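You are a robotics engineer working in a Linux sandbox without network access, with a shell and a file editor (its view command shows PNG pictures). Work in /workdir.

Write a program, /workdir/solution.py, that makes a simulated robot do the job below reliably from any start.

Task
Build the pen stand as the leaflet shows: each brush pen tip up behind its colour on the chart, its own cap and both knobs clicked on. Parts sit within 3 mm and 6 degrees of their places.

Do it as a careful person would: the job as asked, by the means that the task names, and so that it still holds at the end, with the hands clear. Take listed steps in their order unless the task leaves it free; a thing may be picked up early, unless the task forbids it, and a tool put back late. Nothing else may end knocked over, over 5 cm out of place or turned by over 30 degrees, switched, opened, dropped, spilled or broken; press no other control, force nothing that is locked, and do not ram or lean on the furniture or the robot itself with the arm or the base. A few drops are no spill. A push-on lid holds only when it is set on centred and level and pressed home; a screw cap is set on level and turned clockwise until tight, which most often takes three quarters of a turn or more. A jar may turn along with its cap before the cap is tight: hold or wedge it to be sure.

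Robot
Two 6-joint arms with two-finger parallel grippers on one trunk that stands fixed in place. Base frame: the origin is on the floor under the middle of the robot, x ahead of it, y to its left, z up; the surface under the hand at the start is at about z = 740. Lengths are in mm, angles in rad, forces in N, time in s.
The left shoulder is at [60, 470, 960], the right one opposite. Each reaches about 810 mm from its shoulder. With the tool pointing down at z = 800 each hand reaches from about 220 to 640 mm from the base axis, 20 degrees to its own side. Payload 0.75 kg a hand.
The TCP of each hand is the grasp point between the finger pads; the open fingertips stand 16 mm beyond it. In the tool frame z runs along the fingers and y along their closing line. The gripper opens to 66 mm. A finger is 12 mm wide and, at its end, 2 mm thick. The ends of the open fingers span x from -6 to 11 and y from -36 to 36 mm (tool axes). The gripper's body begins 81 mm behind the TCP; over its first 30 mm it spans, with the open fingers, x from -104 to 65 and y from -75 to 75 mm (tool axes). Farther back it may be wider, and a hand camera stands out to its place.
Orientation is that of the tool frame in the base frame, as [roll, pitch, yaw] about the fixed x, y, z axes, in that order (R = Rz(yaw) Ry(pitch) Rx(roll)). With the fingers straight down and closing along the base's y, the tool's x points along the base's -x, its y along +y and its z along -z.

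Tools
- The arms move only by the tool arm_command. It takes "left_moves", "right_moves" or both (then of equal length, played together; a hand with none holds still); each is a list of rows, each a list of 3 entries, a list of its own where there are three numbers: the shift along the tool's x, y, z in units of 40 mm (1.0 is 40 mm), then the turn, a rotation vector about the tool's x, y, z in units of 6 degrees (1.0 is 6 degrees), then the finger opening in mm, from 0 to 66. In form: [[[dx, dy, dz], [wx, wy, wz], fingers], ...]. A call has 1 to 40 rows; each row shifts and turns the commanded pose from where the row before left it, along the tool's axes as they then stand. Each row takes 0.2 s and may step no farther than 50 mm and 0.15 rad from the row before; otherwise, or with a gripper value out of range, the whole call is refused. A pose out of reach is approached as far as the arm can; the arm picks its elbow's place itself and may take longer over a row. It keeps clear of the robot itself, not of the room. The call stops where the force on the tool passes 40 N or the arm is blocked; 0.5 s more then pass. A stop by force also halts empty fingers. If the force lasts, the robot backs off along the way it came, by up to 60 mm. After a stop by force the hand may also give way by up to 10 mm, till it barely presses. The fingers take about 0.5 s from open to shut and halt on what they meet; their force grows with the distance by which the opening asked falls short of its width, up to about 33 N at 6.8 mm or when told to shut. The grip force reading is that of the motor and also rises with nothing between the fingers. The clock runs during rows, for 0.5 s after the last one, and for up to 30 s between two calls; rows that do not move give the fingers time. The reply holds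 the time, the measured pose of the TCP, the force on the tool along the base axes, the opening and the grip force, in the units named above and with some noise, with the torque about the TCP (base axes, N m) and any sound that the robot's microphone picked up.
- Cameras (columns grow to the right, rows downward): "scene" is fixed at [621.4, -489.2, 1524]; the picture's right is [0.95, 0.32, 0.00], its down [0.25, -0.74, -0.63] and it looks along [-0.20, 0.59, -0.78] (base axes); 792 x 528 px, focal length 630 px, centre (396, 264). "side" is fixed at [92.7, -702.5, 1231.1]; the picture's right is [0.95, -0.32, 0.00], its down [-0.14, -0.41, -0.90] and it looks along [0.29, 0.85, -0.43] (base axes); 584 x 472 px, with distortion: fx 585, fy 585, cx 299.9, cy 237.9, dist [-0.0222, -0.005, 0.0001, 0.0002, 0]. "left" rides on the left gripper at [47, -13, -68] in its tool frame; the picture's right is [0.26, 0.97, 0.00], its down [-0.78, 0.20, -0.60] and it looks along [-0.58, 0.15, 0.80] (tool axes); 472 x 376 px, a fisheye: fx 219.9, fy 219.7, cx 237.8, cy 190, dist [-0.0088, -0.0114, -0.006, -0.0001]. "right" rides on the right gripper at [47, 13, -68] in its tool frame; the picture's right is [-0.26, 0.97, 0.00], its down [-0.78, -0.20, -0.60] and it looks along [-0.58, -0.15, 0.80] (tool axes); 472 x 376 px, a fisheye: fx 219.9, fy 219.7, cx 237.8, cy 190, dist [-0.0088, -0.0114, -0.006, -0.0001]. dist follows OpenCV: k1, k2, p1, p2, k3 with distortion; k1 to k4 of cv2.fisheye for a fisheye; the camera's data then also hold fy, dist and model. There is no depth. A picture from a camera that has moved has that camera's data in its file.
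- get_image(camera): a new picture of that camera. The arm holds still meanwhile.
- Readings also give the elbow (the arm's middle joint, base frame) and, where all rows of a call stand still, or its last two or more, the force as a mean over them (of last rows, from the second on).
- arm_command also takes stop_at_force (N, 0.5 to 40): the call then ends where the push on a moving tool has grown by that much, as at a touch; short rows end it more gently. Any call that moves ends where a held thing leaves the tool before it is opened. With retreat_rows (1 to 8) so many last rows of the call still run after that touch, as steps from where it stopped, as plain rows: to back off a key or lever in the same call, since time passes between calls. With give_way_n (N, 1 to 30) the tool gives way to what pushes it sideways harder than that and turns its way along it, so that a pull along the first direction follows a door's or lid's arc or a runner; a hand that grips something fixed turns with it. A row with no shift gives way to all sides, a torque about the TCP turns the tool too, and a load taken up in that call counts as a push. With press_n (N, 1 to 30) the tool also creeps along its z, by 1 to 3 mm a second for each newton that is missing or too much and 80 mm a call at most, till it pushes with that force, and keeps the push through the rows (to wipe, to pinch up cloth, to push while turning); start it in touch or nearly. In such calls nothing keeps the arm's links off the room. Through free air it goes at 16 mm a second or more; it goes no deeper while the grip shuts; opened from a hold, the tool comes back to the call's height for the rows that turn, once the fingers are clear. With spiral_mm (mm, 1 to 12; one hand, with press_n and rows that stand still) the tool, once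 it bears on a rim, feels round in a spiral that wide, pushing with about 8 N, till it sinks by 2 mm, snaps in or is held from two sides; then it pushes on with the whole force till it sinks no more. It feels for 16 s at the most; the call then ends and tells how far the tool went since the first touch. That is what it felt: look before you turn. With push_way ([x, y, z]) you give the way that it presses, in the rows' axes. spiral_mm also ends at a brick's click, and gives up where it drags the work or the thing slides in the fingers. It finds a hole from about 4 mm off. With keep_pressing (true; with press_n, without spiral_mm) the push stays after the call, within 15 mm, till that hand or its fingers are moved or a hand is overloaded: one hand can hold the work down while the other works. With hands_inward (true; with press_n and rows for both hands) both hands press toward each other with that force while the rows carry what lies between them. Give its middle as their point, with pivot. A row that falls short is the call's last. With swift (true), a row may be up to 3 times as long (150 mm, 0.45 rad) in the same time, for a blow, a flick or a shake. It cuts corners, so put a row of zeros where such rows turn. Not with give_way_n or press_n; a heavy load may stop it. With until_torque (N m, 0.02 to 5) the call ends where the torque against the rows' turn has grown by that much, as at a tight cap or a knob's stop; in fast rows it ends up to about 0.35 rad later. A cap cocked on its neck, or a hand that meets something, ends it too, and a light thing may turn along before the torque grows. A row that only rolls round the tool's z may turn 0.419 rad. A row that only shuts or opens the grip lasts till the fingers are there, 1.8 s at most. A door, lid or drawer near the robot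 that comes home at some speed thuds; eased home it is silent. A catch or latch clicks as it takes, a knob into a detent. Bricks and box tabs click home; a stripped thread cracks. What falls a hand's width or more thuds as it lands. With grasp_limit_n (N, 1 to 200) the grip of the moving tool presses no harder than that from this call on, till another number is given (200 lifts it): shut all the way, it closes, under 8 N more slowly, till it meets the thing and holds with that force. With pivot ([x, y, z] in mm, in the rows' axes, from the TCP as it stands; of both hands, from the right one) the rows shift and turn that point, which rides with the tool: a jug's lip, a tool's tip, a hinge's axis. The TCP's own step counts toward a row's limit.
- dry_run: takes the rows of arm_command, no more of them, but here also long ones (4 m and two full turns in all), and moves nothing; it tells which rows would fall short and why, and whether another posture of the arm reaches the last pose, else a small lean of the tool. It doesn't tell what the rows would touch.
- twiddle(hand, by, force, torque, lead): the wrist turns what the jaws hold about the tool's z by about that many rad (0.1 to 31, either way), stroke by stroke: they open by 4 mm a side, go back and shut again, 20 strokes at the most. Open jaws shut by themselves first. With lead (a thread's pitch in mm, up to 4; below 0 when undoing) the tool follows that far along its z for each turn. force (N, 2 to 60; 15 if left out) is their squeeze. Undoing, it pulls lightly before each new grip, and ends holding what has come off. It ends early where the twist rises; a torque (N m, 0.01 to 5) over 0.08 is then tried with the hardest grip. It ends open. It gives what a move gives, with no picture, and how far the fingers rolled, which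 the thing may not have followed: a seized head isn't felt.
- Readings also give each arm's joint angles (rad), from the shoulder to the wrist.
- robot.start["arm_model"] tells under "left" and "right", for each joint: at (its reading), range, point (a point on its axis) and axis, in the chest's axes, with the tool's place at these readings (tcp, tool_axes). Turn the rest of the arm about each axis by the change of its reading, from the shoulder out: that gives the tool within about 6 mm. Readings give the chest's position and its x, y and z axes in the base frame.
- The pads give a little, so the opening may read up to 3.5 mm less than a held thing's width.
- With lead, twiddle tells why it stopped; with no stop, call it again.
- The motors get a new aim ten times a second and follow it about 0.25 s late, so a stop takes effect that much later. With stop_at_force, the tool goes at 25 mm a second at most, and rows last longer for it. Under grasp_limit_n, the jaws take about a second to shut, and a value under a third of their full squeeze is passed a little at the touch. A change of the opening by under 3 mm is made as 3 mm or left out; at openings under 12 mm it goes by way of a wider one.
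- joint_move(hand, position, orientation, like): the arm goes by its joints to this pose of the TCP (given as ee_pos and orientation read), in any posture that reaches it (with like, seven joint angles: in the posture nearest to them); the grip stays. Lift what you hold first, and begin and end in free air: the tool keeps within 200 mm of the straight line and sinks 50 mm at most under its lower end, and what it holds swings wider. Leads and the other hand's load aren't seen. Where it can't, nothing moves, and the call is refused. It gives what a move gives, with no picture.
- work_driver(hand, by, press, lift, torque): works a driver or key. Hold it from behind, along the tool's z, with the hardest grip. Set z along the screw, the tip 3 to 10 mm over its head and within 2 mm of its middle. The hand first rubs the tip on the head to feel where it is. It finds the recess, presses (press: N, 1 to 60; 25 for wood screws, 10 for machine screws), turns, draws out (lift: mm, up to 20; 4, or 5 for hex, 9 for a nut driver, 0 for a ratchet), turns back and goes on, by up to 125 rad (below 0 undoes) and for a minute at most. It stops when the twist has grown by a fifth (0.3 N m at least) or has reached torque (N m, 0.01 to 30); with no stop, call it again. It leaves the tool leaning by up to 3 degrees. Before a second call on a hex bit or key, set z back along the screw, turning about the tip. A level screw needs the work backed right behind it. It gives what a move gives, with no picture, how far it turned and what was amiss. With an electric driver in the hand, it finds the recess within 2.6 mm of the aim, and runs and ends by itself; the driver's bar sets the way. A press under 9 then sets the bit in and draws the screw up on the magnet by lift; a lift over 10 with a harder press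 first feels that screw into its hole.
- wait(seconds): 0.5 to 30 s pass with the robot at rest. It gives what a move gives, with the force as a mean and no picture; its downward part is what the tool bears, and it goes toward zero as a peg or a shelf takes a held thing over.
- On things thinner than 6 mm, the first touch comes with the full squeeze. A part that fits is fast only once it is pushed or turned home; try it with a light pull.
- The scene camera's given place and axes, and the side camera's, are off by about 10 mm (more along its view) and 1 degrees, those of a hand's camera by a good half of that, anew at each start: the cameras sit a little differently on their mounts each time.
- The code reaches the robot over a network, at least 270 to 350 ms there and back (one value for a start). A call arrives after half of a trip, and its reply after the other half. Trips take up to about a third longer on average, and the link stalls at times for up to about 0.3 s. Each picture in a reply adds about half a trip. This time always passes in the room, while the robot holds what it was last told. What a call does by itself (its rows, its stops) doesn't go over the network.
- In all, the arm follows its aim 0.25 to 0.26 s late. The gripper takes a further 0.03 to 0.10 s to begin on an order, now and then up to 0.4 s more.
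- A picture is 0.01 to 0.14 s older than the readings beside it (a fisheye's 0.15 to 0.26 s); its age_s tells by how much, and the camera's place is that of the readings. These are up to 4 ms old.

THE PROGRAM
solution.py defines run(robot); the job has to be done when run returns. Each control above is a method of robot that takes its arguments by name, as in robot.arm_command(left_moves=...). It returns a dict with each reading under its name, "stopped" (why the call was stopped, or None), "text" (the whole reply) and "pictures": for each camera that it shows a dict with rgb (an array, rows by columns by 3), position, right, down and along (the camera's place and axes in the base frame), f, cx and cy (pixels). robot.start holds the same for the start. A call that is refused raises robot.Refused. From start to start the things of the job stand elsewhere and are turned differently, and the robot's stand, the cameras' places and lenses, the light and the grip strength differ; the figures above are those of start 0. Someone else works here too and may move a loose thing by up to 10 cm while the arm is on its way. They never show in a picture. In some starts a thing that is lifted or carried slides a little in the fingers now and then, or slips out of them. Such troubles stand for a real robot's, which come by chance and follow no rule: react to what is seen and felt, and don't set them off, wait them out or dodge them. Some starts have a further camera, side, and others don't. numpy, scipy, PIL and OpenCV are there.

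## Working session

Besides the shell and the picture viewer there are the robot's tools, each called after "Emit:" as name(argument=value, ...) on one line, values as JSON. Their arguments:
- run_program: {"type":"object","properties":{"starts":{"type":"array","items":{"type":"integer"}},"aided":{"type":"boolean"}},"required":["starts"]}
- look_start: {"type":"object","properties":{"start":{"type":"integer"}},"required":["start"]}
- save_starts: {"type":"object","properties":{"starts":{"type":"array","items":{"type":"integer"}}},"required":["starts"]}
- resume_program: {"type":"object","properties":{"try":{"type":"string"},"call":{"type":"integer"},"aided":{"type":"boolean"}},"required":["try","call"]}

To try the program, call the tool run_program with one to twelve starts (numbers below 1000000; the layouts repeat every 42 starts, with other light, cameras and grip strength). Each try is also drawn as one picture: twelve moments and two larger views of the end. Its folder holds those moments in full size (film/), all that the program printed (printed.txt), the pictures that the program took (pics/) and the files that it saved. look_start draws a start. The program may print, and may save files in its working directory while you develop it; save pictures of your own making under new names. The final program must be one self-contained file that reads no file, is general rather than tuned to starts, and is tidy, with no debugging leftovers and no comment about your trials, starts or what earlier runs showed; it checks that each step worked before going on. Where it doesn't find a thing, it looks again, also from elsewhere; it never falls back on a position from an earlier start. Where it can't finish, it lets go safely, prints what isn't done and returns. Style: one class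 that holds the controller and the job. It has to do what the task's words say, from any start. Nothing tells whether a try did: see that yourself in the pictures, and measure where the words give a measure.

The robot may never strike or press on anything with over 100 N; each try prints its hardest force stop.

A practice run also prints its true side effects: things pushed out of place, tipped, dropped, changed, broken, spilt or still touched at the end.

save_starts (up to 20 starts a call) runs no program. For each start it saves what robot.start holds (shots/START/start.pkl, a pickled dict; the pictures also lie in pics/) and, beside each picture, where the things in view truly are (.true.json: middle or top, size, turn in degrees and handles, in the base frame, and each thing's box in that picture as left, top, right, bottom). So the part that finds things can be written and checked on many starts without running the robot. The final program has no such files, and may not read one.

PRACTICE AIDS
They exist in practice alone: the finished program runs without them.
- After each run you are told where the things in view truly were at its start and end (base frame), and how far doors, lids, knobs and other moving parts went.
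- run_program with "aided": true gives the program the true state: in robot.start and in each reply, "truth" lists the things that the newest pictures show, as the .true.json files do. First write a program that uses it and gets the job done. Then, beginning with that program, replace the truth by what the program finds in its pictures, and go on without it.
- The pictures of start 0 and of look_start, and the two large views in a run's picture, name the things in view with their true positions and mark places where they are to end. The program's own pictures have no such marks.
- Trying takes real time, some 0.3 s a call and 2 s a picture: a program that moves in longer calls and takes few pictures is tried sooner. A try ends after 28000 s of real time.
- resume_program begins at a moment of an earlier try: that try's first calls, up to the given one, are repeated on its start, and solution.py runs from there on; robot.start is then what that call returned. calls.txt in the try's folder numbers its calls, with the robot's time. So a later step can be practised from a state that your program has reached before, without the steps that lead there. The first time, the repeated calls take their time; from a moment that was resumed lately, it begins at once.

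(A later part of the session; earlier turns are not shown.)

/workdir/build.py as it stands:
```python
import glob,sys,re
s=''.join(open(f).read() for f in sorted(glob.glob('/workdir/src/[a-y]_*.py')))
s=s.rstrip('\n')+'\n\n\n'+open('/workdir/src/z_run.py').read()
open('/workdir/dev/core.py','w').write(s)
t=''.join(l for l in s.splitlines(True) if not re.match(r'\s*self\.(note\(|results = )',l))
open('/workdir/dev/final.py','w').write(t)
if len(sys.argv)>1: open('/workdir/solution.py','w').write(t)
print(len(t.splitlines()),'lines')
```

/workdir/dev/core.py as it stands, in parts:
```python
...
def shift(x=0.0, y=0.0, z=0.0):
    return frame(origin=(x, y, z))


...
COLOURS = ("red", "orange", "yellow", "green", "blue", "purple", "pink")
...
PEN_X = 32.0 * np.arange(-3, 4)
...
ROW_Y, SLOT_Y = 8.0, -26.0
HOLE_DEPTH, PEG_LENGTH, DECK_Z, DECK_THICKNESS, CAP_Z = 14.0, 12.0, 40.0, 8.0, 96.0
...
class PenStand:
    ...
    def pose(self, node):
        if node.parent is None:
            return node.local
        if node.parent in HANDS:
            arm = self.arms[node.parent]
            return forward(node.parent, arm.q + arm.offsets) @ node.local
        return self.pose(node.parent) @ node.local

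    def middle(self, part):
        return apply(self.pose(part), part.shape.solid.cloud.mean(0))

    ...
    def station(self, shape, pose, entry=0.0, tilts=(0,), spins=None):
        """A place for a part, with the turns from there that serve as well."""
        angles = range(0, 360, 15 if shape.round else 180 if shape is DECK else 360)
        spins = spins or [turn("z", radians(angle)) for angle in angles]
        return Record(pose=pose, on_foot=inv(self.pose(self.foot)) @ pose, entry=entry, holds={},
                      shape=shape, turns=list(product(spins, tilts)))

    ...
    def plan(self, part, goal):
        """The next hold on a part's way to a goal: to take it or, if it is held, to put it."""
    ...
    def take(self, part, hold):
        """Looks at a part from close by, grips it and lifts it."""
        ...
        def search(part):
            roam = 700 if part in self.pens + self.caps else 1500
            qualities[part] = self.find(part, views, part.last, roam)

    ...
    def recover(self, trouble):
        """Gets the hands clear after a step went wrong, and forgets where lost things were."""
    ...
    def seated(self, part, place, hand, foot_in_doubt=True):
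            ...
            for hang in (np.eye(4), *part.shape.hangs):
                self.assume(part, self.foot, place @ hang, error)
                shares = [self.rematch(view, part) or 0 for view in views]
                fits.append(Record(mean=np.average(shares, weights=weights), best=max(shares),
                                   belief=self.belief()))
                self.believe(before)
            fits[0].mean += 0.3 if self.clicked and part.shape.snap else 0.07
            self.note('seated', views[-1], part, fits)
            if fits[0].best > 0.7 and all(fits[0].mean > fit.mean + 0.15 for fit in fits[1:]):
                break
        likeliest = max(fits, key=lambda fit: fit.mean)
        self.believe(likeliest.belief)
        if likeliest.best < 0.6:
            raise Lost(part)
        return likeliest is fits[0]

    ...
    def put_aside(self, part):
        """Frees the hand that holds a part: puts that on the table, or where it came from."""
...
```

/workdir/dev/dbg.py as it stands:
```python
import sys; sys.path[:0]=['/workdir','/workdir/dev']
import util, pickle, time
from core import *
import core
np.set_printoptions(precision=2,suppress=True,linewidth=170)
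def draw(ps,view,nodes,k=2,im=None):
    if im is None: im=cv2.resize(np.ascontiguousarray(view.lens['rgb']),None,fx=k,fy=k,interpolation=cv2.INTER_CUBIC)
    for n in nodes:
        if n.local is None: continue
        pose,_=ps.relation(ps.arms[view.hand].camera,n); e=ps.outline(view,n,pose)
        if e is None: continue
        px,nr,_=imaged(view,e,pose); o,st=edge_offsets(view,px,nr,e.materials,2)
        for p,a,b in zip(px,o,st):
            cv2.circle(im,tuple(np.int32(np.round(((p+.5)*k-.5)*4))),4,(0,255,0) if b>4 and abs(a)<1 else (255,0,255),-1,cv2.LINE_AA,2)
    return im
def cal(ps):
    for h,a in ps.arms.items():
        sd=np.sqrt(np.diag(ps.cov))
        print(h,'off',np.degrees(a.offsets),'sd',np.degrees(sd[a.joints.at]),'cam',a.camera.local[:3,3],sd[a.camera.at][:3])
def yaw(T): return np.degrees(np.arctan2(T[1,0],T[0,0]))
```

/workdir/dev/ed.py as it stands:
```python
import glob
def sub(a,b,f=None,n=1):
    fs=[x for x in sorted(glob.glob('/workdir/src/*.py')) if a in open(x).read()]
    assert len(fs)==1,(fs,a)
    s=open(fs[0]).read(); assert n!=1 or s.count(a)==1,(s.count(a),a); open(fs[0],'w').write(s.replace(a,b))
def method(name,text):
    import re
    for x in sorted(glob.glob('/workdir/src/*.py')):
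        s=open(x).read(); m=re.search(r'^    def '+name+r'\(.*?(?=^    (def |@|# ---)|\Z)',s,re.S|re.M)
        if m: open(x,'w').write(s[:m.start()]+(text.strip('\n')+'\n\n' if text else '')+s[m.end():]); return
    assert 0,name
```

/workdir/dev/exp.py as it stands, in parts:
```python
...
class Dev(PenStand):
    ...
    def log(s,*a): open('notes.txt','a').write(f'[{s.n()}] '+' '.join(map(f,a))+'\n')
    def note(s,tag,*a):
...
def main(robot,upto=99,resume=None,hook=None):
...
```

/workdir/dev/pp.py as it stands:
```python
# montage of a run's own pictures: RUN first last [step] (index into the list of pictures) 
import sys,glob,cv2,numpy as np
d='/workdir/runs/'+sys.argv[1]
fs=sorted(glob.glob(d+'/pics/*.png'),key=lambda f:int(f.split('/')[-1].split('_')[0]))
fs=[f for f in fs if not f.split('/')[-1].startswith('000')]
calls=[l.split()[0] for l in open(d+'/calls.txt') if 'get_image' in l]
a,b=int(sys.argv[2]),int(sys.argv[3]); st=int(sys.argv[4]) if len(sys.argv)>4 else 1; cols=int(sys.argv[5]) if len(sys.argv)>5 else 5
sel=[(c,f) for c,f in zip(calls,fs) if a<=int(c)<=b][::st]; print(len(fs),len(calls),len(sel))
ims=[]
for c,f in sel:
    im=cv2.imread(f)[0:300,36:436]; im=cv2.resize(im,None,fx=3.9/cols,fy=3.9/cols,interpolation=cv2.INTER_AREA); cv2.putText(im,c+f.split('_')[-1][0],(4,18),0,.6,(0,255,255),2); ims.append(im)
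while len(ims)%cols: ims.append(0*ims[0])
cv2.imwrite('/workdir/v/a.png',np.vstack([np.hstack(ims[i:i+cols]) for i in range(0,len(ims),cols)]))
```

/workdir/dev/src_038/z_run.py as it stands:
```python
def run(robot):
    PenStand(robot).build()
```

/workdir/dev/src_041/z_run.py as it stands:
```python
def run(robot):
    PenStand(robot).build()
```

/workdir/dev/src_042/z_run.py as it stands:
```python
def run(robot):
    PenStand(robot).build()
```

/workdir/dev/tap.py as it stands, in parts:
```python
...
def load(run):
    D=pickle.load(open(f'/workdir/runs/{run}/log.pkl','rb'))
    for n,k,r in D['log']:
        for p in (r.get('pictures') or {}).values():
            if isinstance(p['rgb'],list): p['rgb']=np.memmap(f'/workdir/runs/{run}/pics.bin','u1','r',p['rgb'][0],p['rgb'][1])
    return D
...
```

View /workdir/v/a.png

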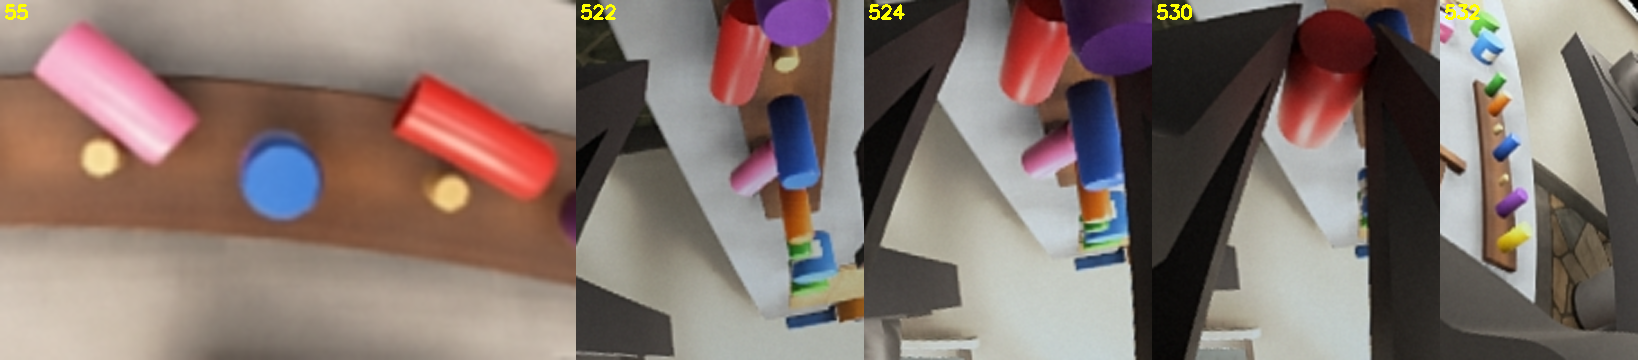

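```bash
cd /workdir; cat dev/tap.py | head -50; cat > /tmp/t.py <<'E'
import sys,glob; sys.path[:0]=['/workdir/dev']
from exp import *
L={}
for d in sorted(glob.glob('/workdir/runs/0[34]*')):
    try: S=pickle.load(open(d+'/snaps.pkl','rb'))
    except Exception: continue
    if not S: continue
    s=S[min(S)]; 
    if min(S)>100: continue
    caps=s['nodes'][-7:]
    L[int(d.split('start')[1])%42]=(d.split('/')[-1],[(COLOURS[i],int(l[2,3]-740)) for i,(p,l) in enumerate(caps) if l is not None and (l[2,2]<.9 or l[2,3]<745)])
for k in sorted(L):
    if L[k][1]: print(k,*L[k])
print(len(L),[k for k in range(42) if k not in L])
E
python3 /tmp/t.py
```

```text
import sys; sys.path[:0]=['/workdir','/workdir/dev']
import pickle, time, traceback
from dbg import *
import ctypes,resource
cv2.setNumThreads(1)
    L=ctypes.CDLL(l); (getattr(L,'scipy_openblas_set_num_threads64_',None) or L.scipy_openblas_set_num_threads)(1)
class Tap:
    def __init__(s,robot): s.robot=robot; s.start=robot.start; s.Refused=robot.Refused; s.log=[]; s.n=0; s.spent=0
    def __getattr__(s,name):
        def call(**kw):
            t=time.time(); r=getattr(s.robot,name)(**kw); s.n+=1; s.spent+=time.time()-t
            c=dict(r)
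            if c.get('pictures'): c['pictures']={k:{**p,'rgb':s.store(p['rgb'])} for k,p in c['pictures'].items()}
            s.log.append((name,kw,c)); return r
        return call
    def store(s,rgb):
        b=cv2.imencode('.png',rgb)[1]
        with open('pics.bin','ab') as F: a=F.tell(); F.write(b.tobytes())
        return [a,len(b)]
    def dump(s,**more): pickle.dump(dict(start=s.start,log=s.log,**more),open('log.pkl','wb'))
def load(run):
    D=pickle.load(open(f'/workdir/runs/{run}/log.pkl','rb'))
    for n,k,r in D['log']:
        for p in (r.get('pictures') or {}).values():
            if isinstance(p['rgb'],list): p['rgb']=np.memmap(f'/workdir/runs/{run}/pics.bin','u1','r',p['rgb'][0],p['rgb'][1])
    return D
def unpack(r):
    r=dict(r)
    if r.get('pictures'): r['pictures']={k:{**p,'rgb':cv2.imdecode(p['rgb'],1)} for k,p in r['pictures'].items()}
    return r
class Replay:
    class Refused(Exception): pass
    def __init__(s,D): s.start=D['start']; s.log=D['log']; s.n=0
    def __getattr__(s,name):
        def call(**kw):
            if s.n>=len(s.log): raise EOFError
            n,k,r=s.log[s.n]; s.n+=1
            assert n==name,(s.n,n,name)
            return unpack(r)
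        return call
0 032_start0 [('orange', 18), ('yellow', 18)]
1 042_start43 [('yellow', 8)]
3 042_start45 [('green', 18)]
4 042_start46 [('orange', 18)]
5 042_start47 [('pink', 18)]
8 034_start8 [('green', 18), ('pink', 0)]
9 042_start51 [('orange', 18)]
13 033_start13 [('orange', 1), ('pink', 0)]
16 041_start58 [('yellow', 8)]
17 032_start17 [('red', 18), ('green', 18)]
18 038_start18 [('purple', 18)]
19 034_start19 [('red', 18), ('orange', 0), ('yellow', 18)]
21 038_start21 [('green', 9)]
23 034_start23 [('pink', 0)]
24 032_start24 [('yellow', 18)]
25 038_start25 [('pink', 18)]
28 032_start28 [('orange', 18)]
29 038_start29 [('pink', 18)]
30 041_start72 [('green', 8)]
31 040_start31 [('blue', 18), ('pink', 18)]
33 042_start33 [('green', 18)]
34 040_start34 [('yellow', 18)]
35 032_start35 [('orange', 16), ('yellow', 18), ('blue', 18)]
36 040_start36 [('pink', 18)]
37 040_start37 [('orange', 16)]
38 040_start38 [('green', 18)]
39 032_start39 [('red', 18), ('orange', 0), ('yellow', 18)]
40 041_start40 [('yellow', 18)]
41 041_start41 [('purple', 18)]
38 [11, 14, 15, 27]
```

```bash
cd /workdir; cat dev/ft.py; ls -d runs/*start17 runs/*start19 runs/*start35 runs/*start39 runs/*start31 runs/*start0; for r in 040_start31 042_start46 042_start33 042_start47; do echo $r; grep -E -A6 "plan .* cap take" runs/$r/notes.txt | grep -E "plan|off 0" | cut -c1-150; done
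```

```text
import sys; sys.path[:0]=['/workdir/dev']
from exp import *
run,a,b=sys.argv[1],int(sys.argv[2]),int(sys.argv[3]); names=sys.argv[4].split(',')
D=load(run); last=None
for i,(n,k,r) in enumerate(D['log'],1+D.get('base',0)):
    if a<=i<=b:
        T=[(t['name'][-6:],[round(v) for v in t['centre']],round(t.get('turn',t.get('yaw',0)) or 0),t.get('tilt')) for t in r.get('truth') or [] if t['name'].endswith(tuple(names))]
        t=[l[:100] for l in r['text'].splitlines() if l.startswith(('heard','stopped'))]
        if (T and T!=last) or t: print(i,n[:5],r.get('time'),T if T!=last else '',t)
        last=T or last
runs/004_start0
runs/005_start0
runs/006_start0
runs/007_start0
runs/008_start0
runs/009_start19
runs/010_start0
runs/011_start0
runs/013_start0
runs/014_start0
runs/017_start19
runs/018_start19
runs/023_start17
runs/023_start35
runs/023_start39
runs/024_start17
runs/024_start19
runs/024_start35
runs/024_start39
runs/025_start0
runs/025_start19
runs/025_start35
runs/027_start0
runs/027_start19
runs/027_start35
runs/028_start19
runs/029_start19
runs/030_start0
runs/030_start17
runs/030_start19
runs/030_start35
runs/030_start39
runs/031_start0
runs/031_start17
runs/031_start19
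runs/031_start35
runs/031_start39
runs/032_start0
runs/032_start17
runs/032_start19
runs/032_start35
runs/032_start39
runs/033_start19
runs/034_start19
runs/040_start31
040_start31
[515] plan red cap take  left grip 27.00 [-0.5 0.0 30.5] lean 26.61 q [66.0 57.0 55.0 5.0 42.0 -12.0] gape 16 cost 1.44
[521] off 0 [1.2 0.9 0.0 -0.6 0.4 0.1]
[524] plan red cap put GOAL left grip 26.64 [-1.6 -0.2 29.6] lean 26.39 q [40.0 28.0 86.0 -20.0 44.0 43.0] gape 16 cost 0.94
[545] plan orange cap take  right grip 56.00 [-6.9 0.0 37.7] lean 56.39 q [23.0 44.0 97.0 31.0 89.0 -157.0] gape 16 cost 1.91
[554] off 0 [0.8 -0.5 0.0 0.1 -0.1 0.1]
[557] plan orange cap put GOAL right grip 56.12 [-6.7 0.0 37.1] lean 56.24 q [49.0 58.0 43.0 32.0 28.0 -39.0] gape 16 cost 3.09
[574] plan yellow cap take  left grip 15.00 [0.9 0.0 30.4] lean 14.89 q [63.0 49.0 68.0 -1.0 48.0 4.0] gape 16 cost 0.96
[581] off 0 [0.3 -0.2 0.5 0.1 -0.0 -0.1]
[584] plan yellow cap put GOAL left grip 14.84 [0.1 -0.1 29.8] lean 14.54 q [38.0 43.0 58.0 4.0 65.0 -17.0] gape 16 cost 1.21
[609] plan green cap take  right grip 38.00 [-1.7 0.0 30.3] lean 38.15 q [53.0 32.0 113.0 -24.0 69.0 158.0] gape 16 cost 1.60
[616] off 0 [1.8 0.8 -0.3 -0.0 0.3 0.3]
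[619] plan green cap put GOAL right grip 37.73 [-3.7 0.2 29.3] lean 37.77 q [49.0 55.0 43.0 3.0 45.0 -3.0] gape 16 cost 2.34
[644] plan blue cap take  right grip 64.00 [-7.9 0.0 17.6] lean 25.99 q [46.0 40.0 93.0 17.0 69.0 29.0] gape 16 cost 1.17
[651] off 0 [-0.3 1.4 -0.3 -0.0 -0.1 0.0]
[654] plan blue cap put GOAL right grip 64.33 [-8.1 0.2 17.9] lean 64.22 q [56.0 47.0 73.0 -90.0 32.0 107.0] gape 16 cost 2.46
[675] plan purple cap take  right grip 38.00 [-1.7 0.0 30.3] lean 38.33 q [40.0 41.0 94.0 46.0 59.0 -125.0] gape 16 cost 1.40
[683] off 0 [-1.0 -0.1 0.4 -0.0 -0.1 -0.2]
[686] plan purple cap put GOAL right grip 38.11 [-1.0 0.1 29.7] lean 38.24 q [40.0 46.0 60.0 24.0 42.0 -39.0] gape 16 cost 1.43
[708] plan pink cap take  right grip 64.00 [-7.9 0.0 17.6] lean 38.44 q [61.0 42.0 96.0 -20.0 77.0 31.0] gape 16 cost 1.21
[715] off 0 [0.3 1.2 1.4 0.2 -0.2 0.2]
[718] plan pink cap put GOAL right grip 64.12 [-7.2 0.2 17.0] lean 64.32 q [30.0 46.0 78.0 85.0 45.0 -112.0] gape 16 cost 2.00
042_start46
[490] plan red cap take  left grip 27.00 [-0.5 0.0 30.5] lean 26.50 q [64.0 50.0 70.0 25.0 42.0 -57.0] gape 16 cost 1.25
[496] off 0 [1.0 0.5 -0.7 0.1 0.4 0.2]
[499] plan red cap put GOAL left grip 27.37 [-1.7 -0.1 31.2] lean 27.40 q [46.0 33.0 79.0 -3.0 41.0 7.0] gape 16 cost 0.97
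[518] plan orange cap take  right grip 90.00 [-10.0 -0.0 27.5] lean 0.01 q [54.0 20.0 128.0 0.0 32.0 4.0] gape 16 cost 4.96
[523] off 0 [1.7 -0.5 -0.9 0.1 0.4 0.1]
[546] plan yellow cap take  right grip 27.00 [-0.5 0.0 30.5] lean 26.72 q [56.0 38.0 94.0 37.0 42.0 -91.0] gape 16 cost 1.20
[551] off 0 [1.5 -0.2 -1.0 -0.0 0.5 -0.1]
[554] plan yellow cap put GOAL right grip 26.63 [-2.0 0.1 29.7] lean 26.71 q [45.0 41.0 64.0 11.0 50.0 -23.0] gape 16 cost 1.11
[570] plan green cap take  right grip 15.00 [0.9 0.0 30.4] lean 14.55 q [38.0 18.0 129.0 21.0 41.0 -129.0] gape 16 cost 1.21
[576] off 0 [0.3 -0.9 -1.1 0.3 0.1 0.1]
[579] plan green cap put GOAL right grip 14.71 [0.2 0.2 31.2] lean 14.80 q [46.0 44.0 56.0 1.0 66.0 -3.0] gape 16 cost 1.21
[597] plan blue cap take  right grip 15.00 [0.9 0.0 30.4] lean 14.91 q [52.0 25.0 115.0 24.0 36.0 -88.0] gape 16 cost 1.12
[602] off 0 [1.7 0.2 -0.5 0.0 0.3 0.0]
[605] plan blue cap put GOAL right grip 14.95 [-0.6 0.1 30.2] lean 15.03 q [43.0 38.0 66.0 2.0 61.0 -7.0] gape 16 cost 0.96
[623] plan purple cap take  right grip 15.00 [0.9 0.0 30.4] lean 15.07 q [58.0 34.0 99.0 20.0 42.0 -76.0] gape 16 cost 0.99
[629] off 0 [0.4 -0.8 0.2 0.3 0.2 0.1]
[632] plan purple cap put GOAL right grip 14.80 [0.2 0.2 29.9] lean 14.89 q [40.0 35.0 73.0 3.0 58.0 -10.0] gape 16 cost 0.86
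[650] plan pink cap take  right grip 0.00 [2.5 0.0 30.0] lean 0.34 q [55.0 23.0 117.0 -0.0 40.0 25.0] gape 16 cost 0.78
[655] off 0 [-1.3 -1.2 -0.7 0.3 -0.2 0.3]
[658] plan pink cap put GOAL right grip 0.21 [3.3 0.1 30.1] lean 0.29 q [38.0 42.0 58.0 -0.0 80.0 -25.0] gape 16 cost 1.10
042_start33
[514] plan red cap take  right grip 38.00 [-1.7 0.0 30.3] lean 37.66 q [45.0 37.0 101.0 27.0 72.0 -151.0] gape 16 cost 1.58
[520] off 0 [1.0 0.7 -1.2 0.2 0.5 0.2]
[523] plan red cap put GOAL right grip 37.56 [-2.9 0.1 29.7] lean 37.41 q [57.0 44.0 62.0 6.0 36.0 -10.0] gape 16 cost 1.41
[541] plan orange cap take  right grip 27.00 [-0.5 0.0 30.5] lean 26.85 q [28.0 20.0 132.0 30.0 48.0 -147.0] gape 16 cost 1.37
[546] off 0 [0.0 -0.3 -0.5 0.2 -0.1 -0.2]
[549] plan orange cap put GOAL right grip 27.09 [-0.9 0.2 30.3] lean 26.93 q [55.0 44.0 58.0 5.0 51.0 -10.0] gape 16 cost 1.24
[569] plan yellow cap take  left grip 27.00 [-0.5 0.0 30.5] lean 26.72 q [64.0 54.0 62.0 30.0 58.0 -86.0] gape 16 cost 1.47
[575] off 0 [-0.1 0.7 -0.6 -0.3 0.2 0.0]
[578] plan yellow cap put GOAL left grip 26.77 [-0.4 -0.3 30.3] lean 26.78 q [47.0 32.0 81.0 16.0 44.0 -35.0] gape 16 cost 0.97
[600] plan green cap take  right grip 56.00 [-6.9 0.0 31.7] lean 33.91 q [34.0 28.0 124.0 2.0 62.0 2.0] gape 16 cost 1.02
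[605] off 0 [-1.0 -0.1 -1.2 -0.1 -0.2 0.1]
[608] plan green cap put GOAL right grip 56.10 [-7.3 0.0 32.9] lean 55.88 q [65.0 33.0 93.0 -78.0 38.0 106.0] gape 16 cost 1.85
[628] plan blue cap take  right grip 15.00 [0.9 0.0 30.4] lean 14.50 q [49.0 23.0 120.0 15.0 48.0 -142.0] gape 16 cost 1.31
[634] off 0 [0.0 -0.8 -0.3 0.3 0.0 -0.2]
[637] plan blue cap put GOAL right grip 14.96 [0.4 0.1 30.3] lean 14.77 q [51.0 36.0 71.0 -1.0 59.0 4.0] gape 16 cost 0.88
[654] plan purple cap take  right grip 15.00 [0.9 0.0 30.4] lean 14.89 q [55.0 29.0 108.0 19.0 49.0 -123.0] gape 16 cost 1.14
[660] off 0 [1.1 -1.0 -0.6 0.3 0.3 0.0]
[663] plan purple cap put GOAL right grip 14.90 [-0.1 0.1 30.6] lean 14.71 q [48.0 31.0 79.0 -0.0 55.0 1.0] gape 16 cost 0.79
[683] plan pink cap take  right grip 0.00 [2.5 0.0 30.0] lean 0.19 q [51.0 15.0 133.0 0.0 32.0 -39.0] gape 16 cost 1.05
[688] off 0 [-0.7 -1.1 0.4 0.0 0.0 0.1]
[691] plan pink cap put GOAL right grip 0.49 [2.6 0.0 29.2] lean 0.69 q [46.0 37.0 67.0 0.0 76.0 -17.0] gape 16 cost 0.91
042_start47
[461] plan red cap take  left grip 15.00 [0.9 0.0 30.4] lean 14.84 q [59.0 40.0 87.0 6.0 39.0 -21.0] gape 16 cost 0.87
[466] off 0 [0.8 0.5 0.1 -0.3 0.4 0.0]
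[469] plan red cap put GOAL left grip 14.67 [0.2 -0.3 29.8] lean 14.58 q [30.0 28.0 84.0 -1.0 53.0 4.0] gape 16 cost 0.76
[492] plan orange cap take  left grip 27.00 [-0.5 0.0 30.5] lean 27.58 q [66.0 53.0 63.0 -5.0 36.0 9.0] gape 16 cost 1.29
[497] off 0 [1.3 0.9 -0.3 -0.1 0.4 0.5]
[500] plan orange cap put GOAL left grip 26.84 [-0.5 -0.4 29.2] lean 27.01 q [25.0 30.0 85.0 26.0 49.0 -61.0] gape 16 cost 1.00
[518] plan yellow cap take  left grip 15.00 [0.9 0.0 30.4] lean 14.76 q [50.0 32.0 102.0 19.0 39.0 -69.0] gape 16 cost 0.95
[523] off 0 [-0.1 0.7 -0.6 -0.1 0.4 -0.1]
[526] plan yellow cap put GOAL left grip 14.69 [0.9 -0.2 30.8] lean 14.79 q [33.0 36.0 70.0 7.0 61.0 -27.0] gape 16 cost 0.93
[541] plan green cap take  left grip 27.00 [-0.5 0.0 30.5] lean 27.70 q [67.0 63.0 44.0 -5.0 46.0 10.0] gape 16 cost 1.97
[546] off 0 [0.9 1.0 0.8 -0.3 0.2 0.2]
[549] plan green cap put GOAL left grip 26.86 [-0.3 -0.3 28.3] lean 27.04 q [31.0 36.0 73.0 23.0 52.0 -52.0] gape 16 cost 1.11
[565] plan blue cap take  left grip 15.00 [0.9 0.0 30.4] lean 14.65 q [62.0 46.0 75.0 -1.0 45.0 3.0] gape 16 cost 0.89
[570] off 0 [1.7 0.4 0.8 -0.3 0.3 0.1]
[573] plan blue cap put GOAL left grip 15.17 [-0.0 -0.2 28.4] lean 15.27 q [38.0 45.0 54.0 6.0 67.0 -21.0] gape 16 cost 1.34
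[589] plan purple cap take  left grip 27.00 [-0.5 0.0 30.5] lean 27.00 q [48.0 38.0 93.0 37.0 45.0 -98.0] gape 16 cost 1.15
[595] off 0 [0.8 0.1 0.1 -0.2 0.1 -0.0]
[598] plan purple cap put GOAL left grip 26.97 [-0.9 -0.2 29.5] lean 27.16 q [37.0 45.0 57.0 19.0 57.0 -43.0] gape 16 cost 1.36
[617] plan pink cap take  right grip 76.00 [-10.3 -0.0 24.0] lean 14.14 q [57.0 32.0 104.0 2.0 29.0 -5.0] gape 16 cost 1.33
[622] off 0 [0.6 -0.2 -0.5 0.2 0.1 0.2]
[625] plan pink cap put GOAL right grip 75.57 [-10.5 0.1 24.4] lean 75.27 q [35.0 50.0 74.0 106.0 44.0 56.0] gape 16 cost 2.05
```

```bash
cd /workdir; cat > /tmp/t.py <<'E'
import sys,glob,re; sys.path[:0]=['/workdir/dev']
from exp import *
for run in ['030_start17','031_start17','032_start17','034_start19','032_start39','032_start35','032_start0','042_start46','042_start51']:
    D=load(run); N=open(f'runs/{run}/notes.txt').read(); m=re.search(r'\[(\d+)\] plan red cap take',N)
    if not m: print(run,'-'); continue
    a=int(m.group(1)); m=re.search(r'\[(\d+)\] plan orange cap put',N); b=int(m.group(1)) if m else a+40; last=None; out=[]
    for i,(n,k,r) in enumerate(D['log'],1+D.get('base',0)):
        T=[(t['centre'],t.get('turn')) for t in r.get('truth') or [] if t['name'].endswith('orange brush pen cap')]
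        if T and T!=last and i<b-1: out.append(f'{i}:{T[0]}'); last=T
    print(run,a,b,*out)
E
python3 /tmp/t.py | cut -c1-260
```

```text
030_start17 -
031_start17 -
032_start17 -
034_start19 583 630 1:([359.0, -204.0, 768.0], None) 590:([359.0, -205.0, 768.0], None) 592:([359.0, -204.0, 768.0], None) 593:([359.0, -205.0, 768.0], None) 628:([362.0, -205.0, 769.0], None)
032_start39 -
032_start35 -
032_start0 -
042_start46 490 528 1:([254.0, -205.0, 758.0], None) 497:([253.0, -204.0, 758.0], None) 498:([252.0, -204.0, 758.0], None) 524:([253.0, -204.0, 758.0], None) 525:([253.0, -205.0, 794.0], None)
042_start51 499 542 1:([276.0, -271.0, 758.0], None)
```

```bash
cd /workdir; python3 dev/pp.py 043_start95 235 380 1 7; grep joint_move runs/043_start95/calls.txt | tr '\n' ' '
```

```text
203 203 31
139 282.3 s joint_move 458 820.8 s joint_move 
```

View /workdir/v/a.png

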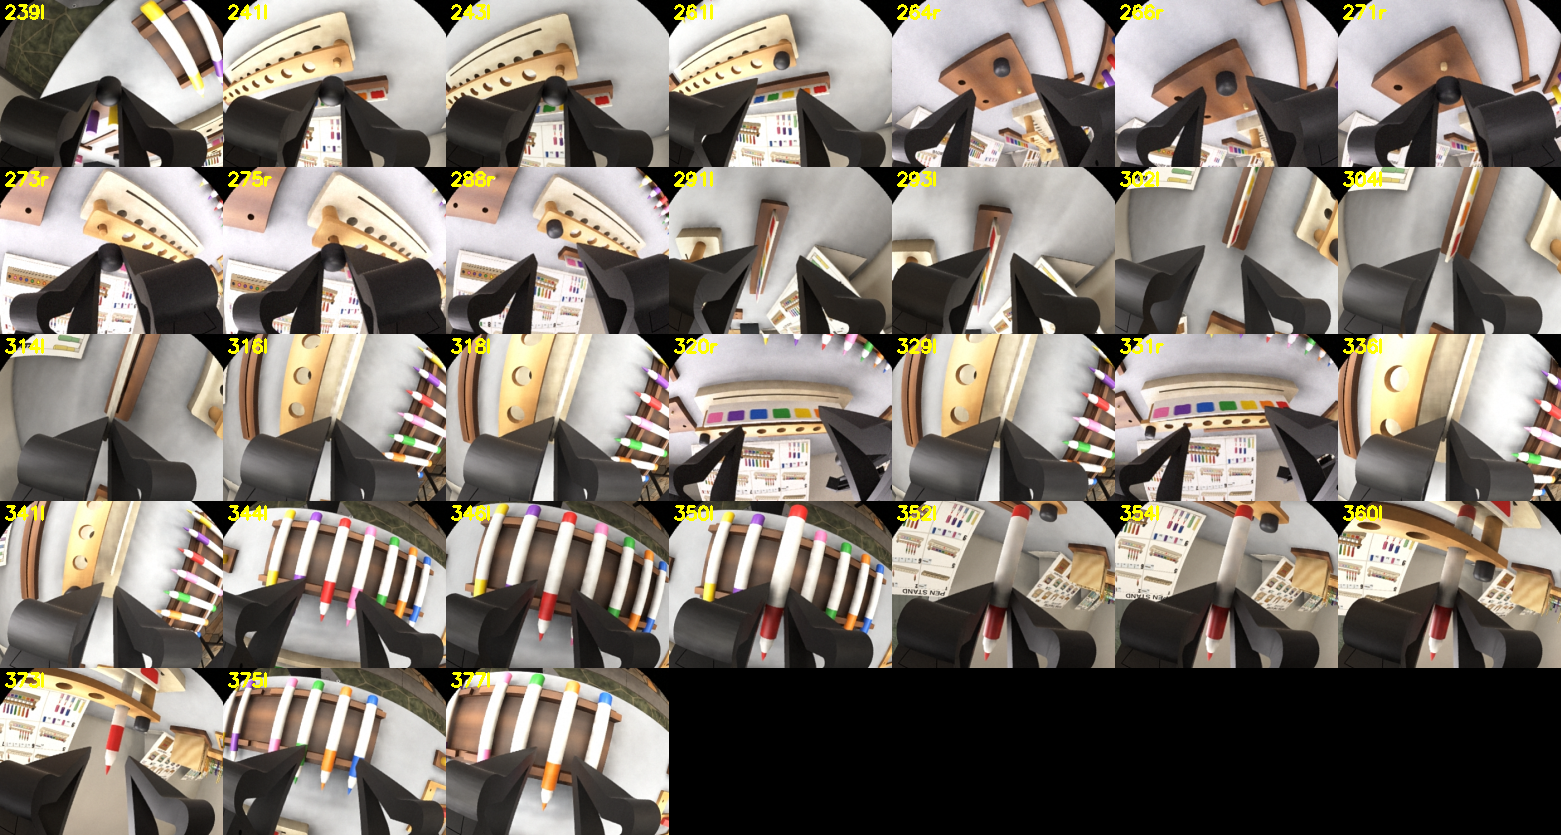

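```bash
cd /workdir; cat > /tmp/e.py <<'E'
import sys; sys.path[:0]=['/workdir/dev']
from ed import *
sub('''            if fits[0].best > 0.7 and all(fits[0].mean > fit.mean + 0.15 for fit in fits[1:]):
                break
''','''            clear = fits[0].best > 0.7 and all(fits[0].mean > fit.mean + 0.15 for fit in fits[1:])
            if clear and (len(views) > 1 or part is not self.chart):  # first seen edge-on
                break
''')
E
python3 /tmp/e.py; python3 build.py; cat > solution.py <<'E'
import sys; sys.path[:0]=['/workdir/dev']
from exp import *
def hook(ps):
    lying=[c for c in ps.caps if c.local is not None and c.local[2,2]<.8]
    print([(c.name,ps.middle(c).round().tolist()) for c in lying])
    watched=[c for c in lying if c in ps.caps[:2]][:1]
    todo=[c for c in lying if c not in watched]+[c for c in ps.caps if c not in lying][:1]
    for c in todo:
        try:
            k=ps.caps.index(c)
            hold=ps.plan(c,ps.station(c.shape,ps.pose(ps.foot)@shift(PEN_X[k],ROW_Y,CAP_Z),25)); ps.note('plan',c,hold,0)
            ps.take(c,hold); ps.log('taken')
            ps.put_aside(c)
        except Trouble as t: ps.note('TROUBLE',t); ps.recover(t)
def run(robot): main(robot,upto=0,hook=hook)
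E
```

```text
2248 lines
```

Emit:
run_program(starts=[0,15,17,19,35,39], aided=true)

```text
start 0: the program ran to its end; ended at 218 s after 94 calls; force stops 0; side effects: none; picture: runs/044_start0/film.png
truly, at the start (base frame, mm): pen stand foot middle [468.0, 84.0, 752.0], turned -91.0 degrees; pillar middle [360.0, -270.0, 776.0], turned 94.0 degrees; pillar middle [529.0, -232.0, 776.0], turned -72.0 degrees; pen deck middle [371.0, -77.0, 756.0], turned -88.0 degrees; colour chart middle [559.0, 287.0, 765.0], turned -86.0 degrees; red brush pen middle [318.0, 236.0, 759.0], turned -78.0 degrees; orange brush pen middle [296.0, 342.0, 759.0], turned -78.0 degrees; yellow brush pen middle [332.0, 165.0, 759.0], turned -78.0 degrees; green brush pen middle [303.0, 307.0, 759.0], turned -78.0 degrees; blue brush pen middle [289.0, 377.0, 759.0], turned -78.0 degrees; purple brush pen middle [325.0, 200.0, 759.0], turned -78.0 degrees; pink brush pen middle [311.0, 271.0, 759.0], turned -78.0 degrees; pillar knob middle [530.0, -108.0, 765.0], turned -93.0 degrees; pillar knob middle [526.0, -168.0, 765.0], turned -93.0 degrees; red brush pen cap middle [272.0, -7.0, 768.0], turned -97.0 degrees; orange brush pen cap middle [272.0, -121.0, 758.0], turned 157.0 degrees
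truly, at the end (base frame, mm): pen stand foot middle [468.0, 84.0, 752.0], turned -91.0 degrees; pillar middle [360.0, -270.0, 776.0], turned 94.0 degrees; pillar middle [529.0, -232.0, 776.0], turned -72.0 degrees; pen deck middle [371.0, -77.0, 756.0], turned -88.0 degrees; colour chart middle [559.0, 287.0, 765.0], turned -86.0 degrees; red brush pen middle [318.0, 236.0, 759.0], turned -78.0 degrees; orange brush pen middle [296.0, 342.0, 759.0], turned -78.0 degrees; yellow brush pen middle [332.0, 165.0, 759.0], turned -78.0 degrees; green brush pen middle [303.0, 307.0, 759.0], turned -78.0 degrees; blue brush pen middle [289.0, 377.0, 759.0], turned -78.0 degrees; purple brush pen middle [325.0, 200.0, 759.0], turned -78.0 degrees; pink brush pen middle [311.0, 271.0, 759.0], turned -78.0 degrees; pillar knob middle [530.0, -108.0, 765.0], turned -93.0 degrees; pillar knob middle [526.0, -168.0, 765.0], turned -93.0 degrees; red brush pen cap middle [321.0, -80.0, 758.0], turned -49.0 degrees; orange brush pen cap middle [269.0, -123.0, 758.0], turned 38.0 degrees
[('orange cap', [273.0, -122.0, 759.0]), ('yellow cap', [296.0, 80.0, 758.0])]
calls 94 real 239 robot 132 cpu 51 MB 367

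start 15: the program ran to its end; ended at 224 s after 93 calls; force stops 0; side effects: none; picture: runs/044_start15/film.png
truly, at the start (base frame, mm): pen stand foot middle [571.0, 70.0, 752.0], turned -91.0 degrees; pillar middle [644.0, 46.0, 776.0], turned -107.0 degrees; pillar middle [737.0, -143.0, 776.0], turned -90.0 degrees; pen deck middle [447.0, -19.0, 756.0], turned -97.0 degrees; colour chart middle [655.0, 303.0, 765.0], turned -88.0 degrees; red brush pen middle [431.0, 258.0, 759.0], turned -97.0 degrees; orange brush pen middle [444.0, 365.0, 759.0], turned -97.0 degrees; yellow brush pen middle [421.0, 185.0, 759.0], turned -97.0 degrees; green brush pen middle [440.0, 329.0, 759.0], turned -97.0 degrees; blue brush pen middle [449.0, 400.0, 759.0], turned -97.0 degrees; purple brush pen middle [426.0, 221.0, 759.0], turned -97.0 degrees; pink brush pen middle [435.0, 292.0, 759.0], turned -97.0 degrees; pillar knob middle [573.0, -191.0, 765.0], turned -78.0 degrees; pillar knob middle [586.0, -250.0, 765.0], turned -78.0 degrees; red brush pen cap middle [342.0, -101.0, 758.0], turned 164.0 degrees; orange brush pen cap middle [361.0, -225.0, 768.0], turned -88.0 degrees
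truly, at the end (base frame, mm): pen stand foot middle [571.0, 70.0, 752.0], turned -91.0 degrees; pillar middle [644.0, 46.0, 776.0], turned -107.0 degrees; pillar middle [737.0, -143.0, 776.0], turned -90.0 degrees; pen deck middle [447.0, -19.0, 756.0], turned -97.0 degrees; colour chart middle [655.0, 303.0, 765.0], turned -88.0 degrees; red brush pen middle [431.0, 258.0, 759.0], turned -97.0 degrees; orange brush pen middle [444.0, 365.0, 759.0], turned -97.0 degrees; yellow brush pen middle [421.0, 185.0, 759.0], turned -97.0 degrees; green brush pen middle [440.0, 329.0, 759.0], turned -97.0 degrees; blue brush pen middle [449.0, 400.0, 759.0], turned -97.0 degrees; purple brush pen middle [426.0, 221.0, 759.0], turned -97.0 degrees; pink brush pen middle [435.0, 292.0, 759.0], turned -97.0 degrees; pillar knob middle [573.0, -191.0, 765.0], turned -78.0 degrees; pillar knob middle [586.0, -250.0, 765.0], turned -78.0 degrees; red brush pen cap middle [342.0, -101.0, 758.0], turned 164.0 degrees; orange brush pen cap middle [351.0, 87.0, 758.0], turned -148.0 degrees
[('red cap', [340.0, -106.0, 758.0]), ('pink cap', [341.0, -188.0, 758.0])]
calls 93 real 288 robot 141 cpu 70 MB 363

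start 17: the program ran to its end; ended at 232 s after 91 calls; force stops 0; side effects: none; picture: runs/044_start17/film.png
truly, at the start (base frame, mm): pen stand foot middle [525.0, 25.0, 752.0], turned -90.0 degrees; pillar middle [394.0, 44.0, 776.0], turned 62.0 degrees; pillar middle [616.0, -98.0, 776.0], turned -148.0 degrees; pen deck middle [404.0, -139.0, 756.0], turned -90.0 degrees; colour chart middle [628.0, 241.0, 765.0], turned -77.0 degrees; red brush pen middle [382.0, 177.0, 759.0], turned -104.0 degrees; orange brush pen middle [409.0, 281.0, 759.0], turned -104.0 degrees; yellow brush pen middle [364.0, 106.0, 759.0], turned -104.0 degrees; green brush pen middle [400.0, 246.0, 759.0], turned -104.0 degrees; blue brush pen middle [418.0, 315.0, 759.0], turned -104.0 degrees; purple brush pen middle [373.0, 141.0, 759.0], turned -104.0 degrees; pink brush pen middle [391.0, 211.0, 759.0], turned -104.0 degrees; pillar knob middle [498.0, -198.0, 765.0], turned -89.0 degrees; pillar knob middle [499.0, -258.0, 765.0], turned -89.0 degrees; red brush pen cap middle [315.0, -155.0, 758.0], turned 58.0 degrees; orange brush pen cap middle [297.0, -267.0, 768.0], turned -94.0 degrees
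truly, at the end (base frame, mm): pen stand foot middle [525.0, 25.0, 752.0], turned -90.0 degrees; pillar middle [394.0, 44.0, 776.0], turned 62.0 degrees; pillar middle [616.0, -98.0, 776.0], turned -148.0 degrees; pen deck middle [404.0, -139.0, 756.0], turned -90.0 degrees; colour chart middle [628.0, 241.0, 765.0], turned -77.0 degrees; red brush pen middle [382.0, 177.0, 759.0], turned -104.0 degrees; orange brush pen middle [409.0, 281.0, 759.0], turned -104.0 degrees; yellow brush pen middle [364.0, 106.0, 759.0], turned -104.0 degrees; green brush pen middle [400.0, 246.0, 759.0], turned -104.0 degrees; blue brush pen middle [418.0, 315.0, 759.0], turned -104.0 degrees; purple brush pen middle [373.0, 141.0, 759.0], turned -104.0 degrees; pink brush pen middle [391.0, 211.0, 759.0], turned -104.0 degrees; pillar knob middle [498.0, -198.0, 765.0], turned -89.0 degrees; pillar knob middle [499.0, -258.0, 765.0], turned -89.0 degrees; red brush pen cap middle [378.0, -188.0, 748.0], turned -9.0 degrees; orange brush pen cap middle [353.0, 33.0, 758.0], turned 105.0 degrees
[('red cap', [312.0, -156.0, 759.0]), ('green cap', [295.0, -323.0, 758.0])]
calls 91 real 298 robot 149 cpu 73 MB 371

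start 19: the program ran to its end; ended at 234 s after 99 calls; force stops 0; side effects: none; picture: runs/044_start19/film.png
truly, at the start (base frame, mm): pen stand foot middle [565.0, 100.0, 752.0], turned -89.0 degrees; pillar middle [517.0, -305.0, 776.0], turned -81.0 degrees; pillar middle [660.0, -302.0, 776.0], turned -94.0 degrees; pen deck middle [470.0, -129.0, 756.0], turned -85.0 degrees; colour chart middle [677.0, 214.0, 765.0], turned -91.0 degrees; red brush pen middle [412.0, 188.0, 759.0], turned -107.0 degrees; orange brush pen middle [443.0, 292.0, 759.0], turned -107.0 degrees; yellow brush pen middle [391.0, 118.0, 759.0], turned -107.0 degrees; green brush pen middle [433.0, 257.0, 759.0], turned -107.0 degrees; blue brush pen middle [454.0, 325.0, 759.0], turned -107.0 degrees; purple brush pen middle [401.0, 153.0, 759.0], turned -107.0 degrees; pink brush pen middle [422.0, 222.0, 759.0], turned -107.0 degrees; pillar knob middle [571.0, -143.0, 765.0], turned -78.0 degrees; pillar knob middle [584.0, -201.0, 765.0], turned -78.0 degrees; red brush pen cap middle [379.0, -85.0, 758.0], turned 162.0 degrees; orange brush pen cap middle [359.0, -204.0, 768.0], turned -91.0 degrees
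truly, at the end (base frame, mm): pen stand foot middle [565.0, 100.0, 752.0], turned -89.0 degrees; pillar middle [517.0, -305.0, 776.0], turned -81.0 degrees; pillar middle [660.0, -302.0, 776.0], turned -94.0 degrees; pen deck middle [470.0, -129.0, 756.0], turned -85.0 degrees; colour chart middle [677.0, 214.0, 765.0], turned -91.0 degrees; red brush pen middle [412.0, 188.0, 759.0], turned -107.0 degrees; orange brush pen middle [443.0, 292.0, 759.0], turned -107.0 degrees; yellow brush pen middle [391.0, 118.0, 759.0], turned -107.0 degrees; green brush pen middle [433.0, 257.0, 759.0], turned -107.0 degrees; blue brush pen middle [454.0, 325.0, 759.0], turned -107.0 degrees; purple brush pen middle [401.0, 153.0, 759.0], turned -107.0 degrees; pink brush pen middle [422.0, 222.0, 759.0], turned -107.0 degrees; pillar knob middle [571.0, -143.0, 765.0], turned -78.0 degrees; pillar knob middle [584.0, -201.0, 765.0], turned -78.0 degrees; red brush pen cap middle [379.0, -85.0, 758.0], turned 158.0 degrees; orange brush pen cap middle [455.0, 58.0, 758.0], turned -120.0 degrees
[('red cap', [370.0, -83.0, 759.0]), ('yellow cap', [371.0, 7.0, 758.0])]
calls 99 real 272 robot 142 cpu 56 MB 372

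start 35: the program ran to its end; ended at 230 s after 94 calls; force stops 0; side effects: brush pen blue cap on the floor; picture: runs/044_start35/film.png
truly, at the start (base frame, mm): pen stand foot middle [561.0, -52.0, 752.0], turned -94.0 degrees; pillar middle [500.0, -382.0, 776.0], turned 158.0 degrees; pillar middle [511.0, -236.0, 776.0], turned -172.0 degrees; pen deck middle [441.0, -197.0, 756.0], turned -91.0 degrees; colour chart middle [648.0, 102.0, 765.0], turned -93.0 degrees; red brush pen middle [384.0, 74.0, 759.0], turned -95.0 degrees; orange brush pen middle [393.0, 182.0, 759.0], turned -95.0 degrees; yellow brush pen middle [378.0, 1.0, 759.0], turned -95.0 degrees; green brush pen middle [390.0, 146.0, 759.0], turned -95.0 degrees; blue brush pen middle [396.0, 217.0, 759.0], turned -95.0 degrees; purple brush pen middle [381.0, 37.0, 759.0], turned -95.0 degrees; pink brush pen middle [387.0, 109.0, 759.0], turned -95.0 degrees; pillar knob middle [563.0, -342.0, 765.0], turned -83.0 degrees; pillar knob middle [570.0, -401.0, 765.0], turned -83.0 degrees; red brush pen cap middle [356.0, -199.0, 768.0], turned -84.0 degrees; orange brush pen cap middle [317.0, -325.0, 748.0], turned -2.0 degrees
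truly, at the end (base frame, mm): pen stand foot middle [561.0, -52.0, 752.0], turned -94.0 degrees; pillar middle [500.0, -382.0, 776.0], turned 158.0 degrees; pillar middle [511.0, -236.0, 776.0], turned -172.0 degrees; pen deck middle [441.0, -197.0, 756.0], turned -91.0 degrees; colour chart middle [648.0, 102.0, 765.0], turned -93.0 degrees; red brush pen middle [384.0, 74.0, 759.0], turned -95.0 degrees; orange brush pen middle [393.0, 182.0, 759.0], turned -95.0 degrees; yellow brush pen middle [378.0, 1.0, 759.0], turned -95.0 degrees; green brush pen middle [390.0, 146.0, 759.0], turned -95.0 degrees; blue brush pen middle [396.0, 217.0, 759.0], turned -95.0 degrees; purple brush pen middle [381.0, 37.0, 759.0], turned -95.0 degrees; pink brush pen middle [387.0, 109.0, 759.0], turned -95.0 degrees; pillar knob middle [563.0, -342.0, 765.0], turned -83.0 degrees; pillar knob middle [570.0, -401.0, 765.0], turned -83.0 degrees; red brush pen cap middle [340.0, -57.0, 758.0], turned 103.0 degrees; orange brush pen cap middle [317.0, -325.0, 748.0], turned -2.0 degrees
[('orange cap', [318.0, -323.0, 757.0]), ('yellow cap', [347.0, -107.0, 759.0]), ('blue cap', [351.0, -237.0, 759.0])]
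75 the blue cap is not where it should be
calls 94 real 293 robot 163 cpu 58 MB 369

start 39: the program ran to its end; ended at 227 s after 94 calls; force stops 0; side effects: none; picture: runs/044_start39/film.png
truly, at the start (base frame, mm): pen stand foot middle [566.0, 120.0, 752.0], turned -88.0 degrees; pillar middle [560.0, -77.0, 776.0], turned -84.0 degrees; pillar middle [652.0, -25.0, 776.0], turned 167.0 degrees; pen deck middle [447.0, -133.0, 756.0], turned -76.0 degrees; colour chart middle [652.0, 197.0, 765.0], turned -87.0 degrees; red brush pen middle [399.0, 190.0, 759.0], turned -104.0 degrees; orange brush pen middle [425.0, 295.0, 759.0], turned -104.0 degrees; yellow brush pen middle [380.0, 120.0, 759.0], turned -104.0 degrees; green brush pen middle [416.0, 260.0, 759.0], turned -104.0 degrees; blue brush pen middle [434.0, 329.0, 759.0], turned -104.0 degrees; purple brush pen middle [389.0, 155.0, 759.0], turned -104.0 degrees; pink brush pen middle [407.0, 224.0, 759.0], turned -104.0 degrees; pillar knob middle [567.0, -180.0, 765.0], turned -70.0 degrees; pillar knob middle [587.0, -237.0, 765.0], turned -70.0 degrees; red brush pen cap middle [327.0, -80.0, 758.0], turned 112.0 degrees; orange brush pen cap middle [352.0, -208.0, 768.0], turned -87.0 degrees
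truly, at the end (base frame, mm): pen stand foot middle [566.0, 120.0, 752.0], turned -88.0 degrees; pillar middle [560.0, -77.0, 776.0], turned -84.0 degrees; pillar middle [652.0, -25.0, 776.0], turned 167.0 degrees; pen deck middle [447.0, -133.0, 756.0], turned -76.0 degrees; colour chart middle [652.0, 197.0, 765.0], turned -87.0 degrees; red brush pen middle [399.0, 190.0, 759.0], turned -104.0 degrees; orange brush pen middle [425.0, 295.0, 759.0], turned -104.0 degrees; yellow brush pen middle [380.0, 120.0, 759.0], turned -104.0 degrees; green brush pen middle [416.0, 260.0, 759.0], turned -104.0 degrees; blue brush pen middle [434.0, 329.0, 759.0], turned -104.0 degrees; purple brush pen middle [389.0, 155.0, 759.0], turned -104.0 degrees; pink brush pen middle [407.0, 224.0, 759.0], turned -104.0 degrees; pillar knob middle [567.0, -180.0, 765.0], turned -70.0 degrees; pillar knob middle [587.0, -237.0, 765.0], turned -70.0 degrees; red brush pen cap middle [327.0, -83.0, 754.0], turned 157.0 degrees; orange brush pen cap middle [455.0, 53.0, 758.0], turned -131.0 degrees
[('red cap', [332.0, -83.0, 759.0]), ('yellow cap', [336.0, -16.0, 759.0])]
calls 94 real 291 robot 153 cpu 62 MB 370
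```

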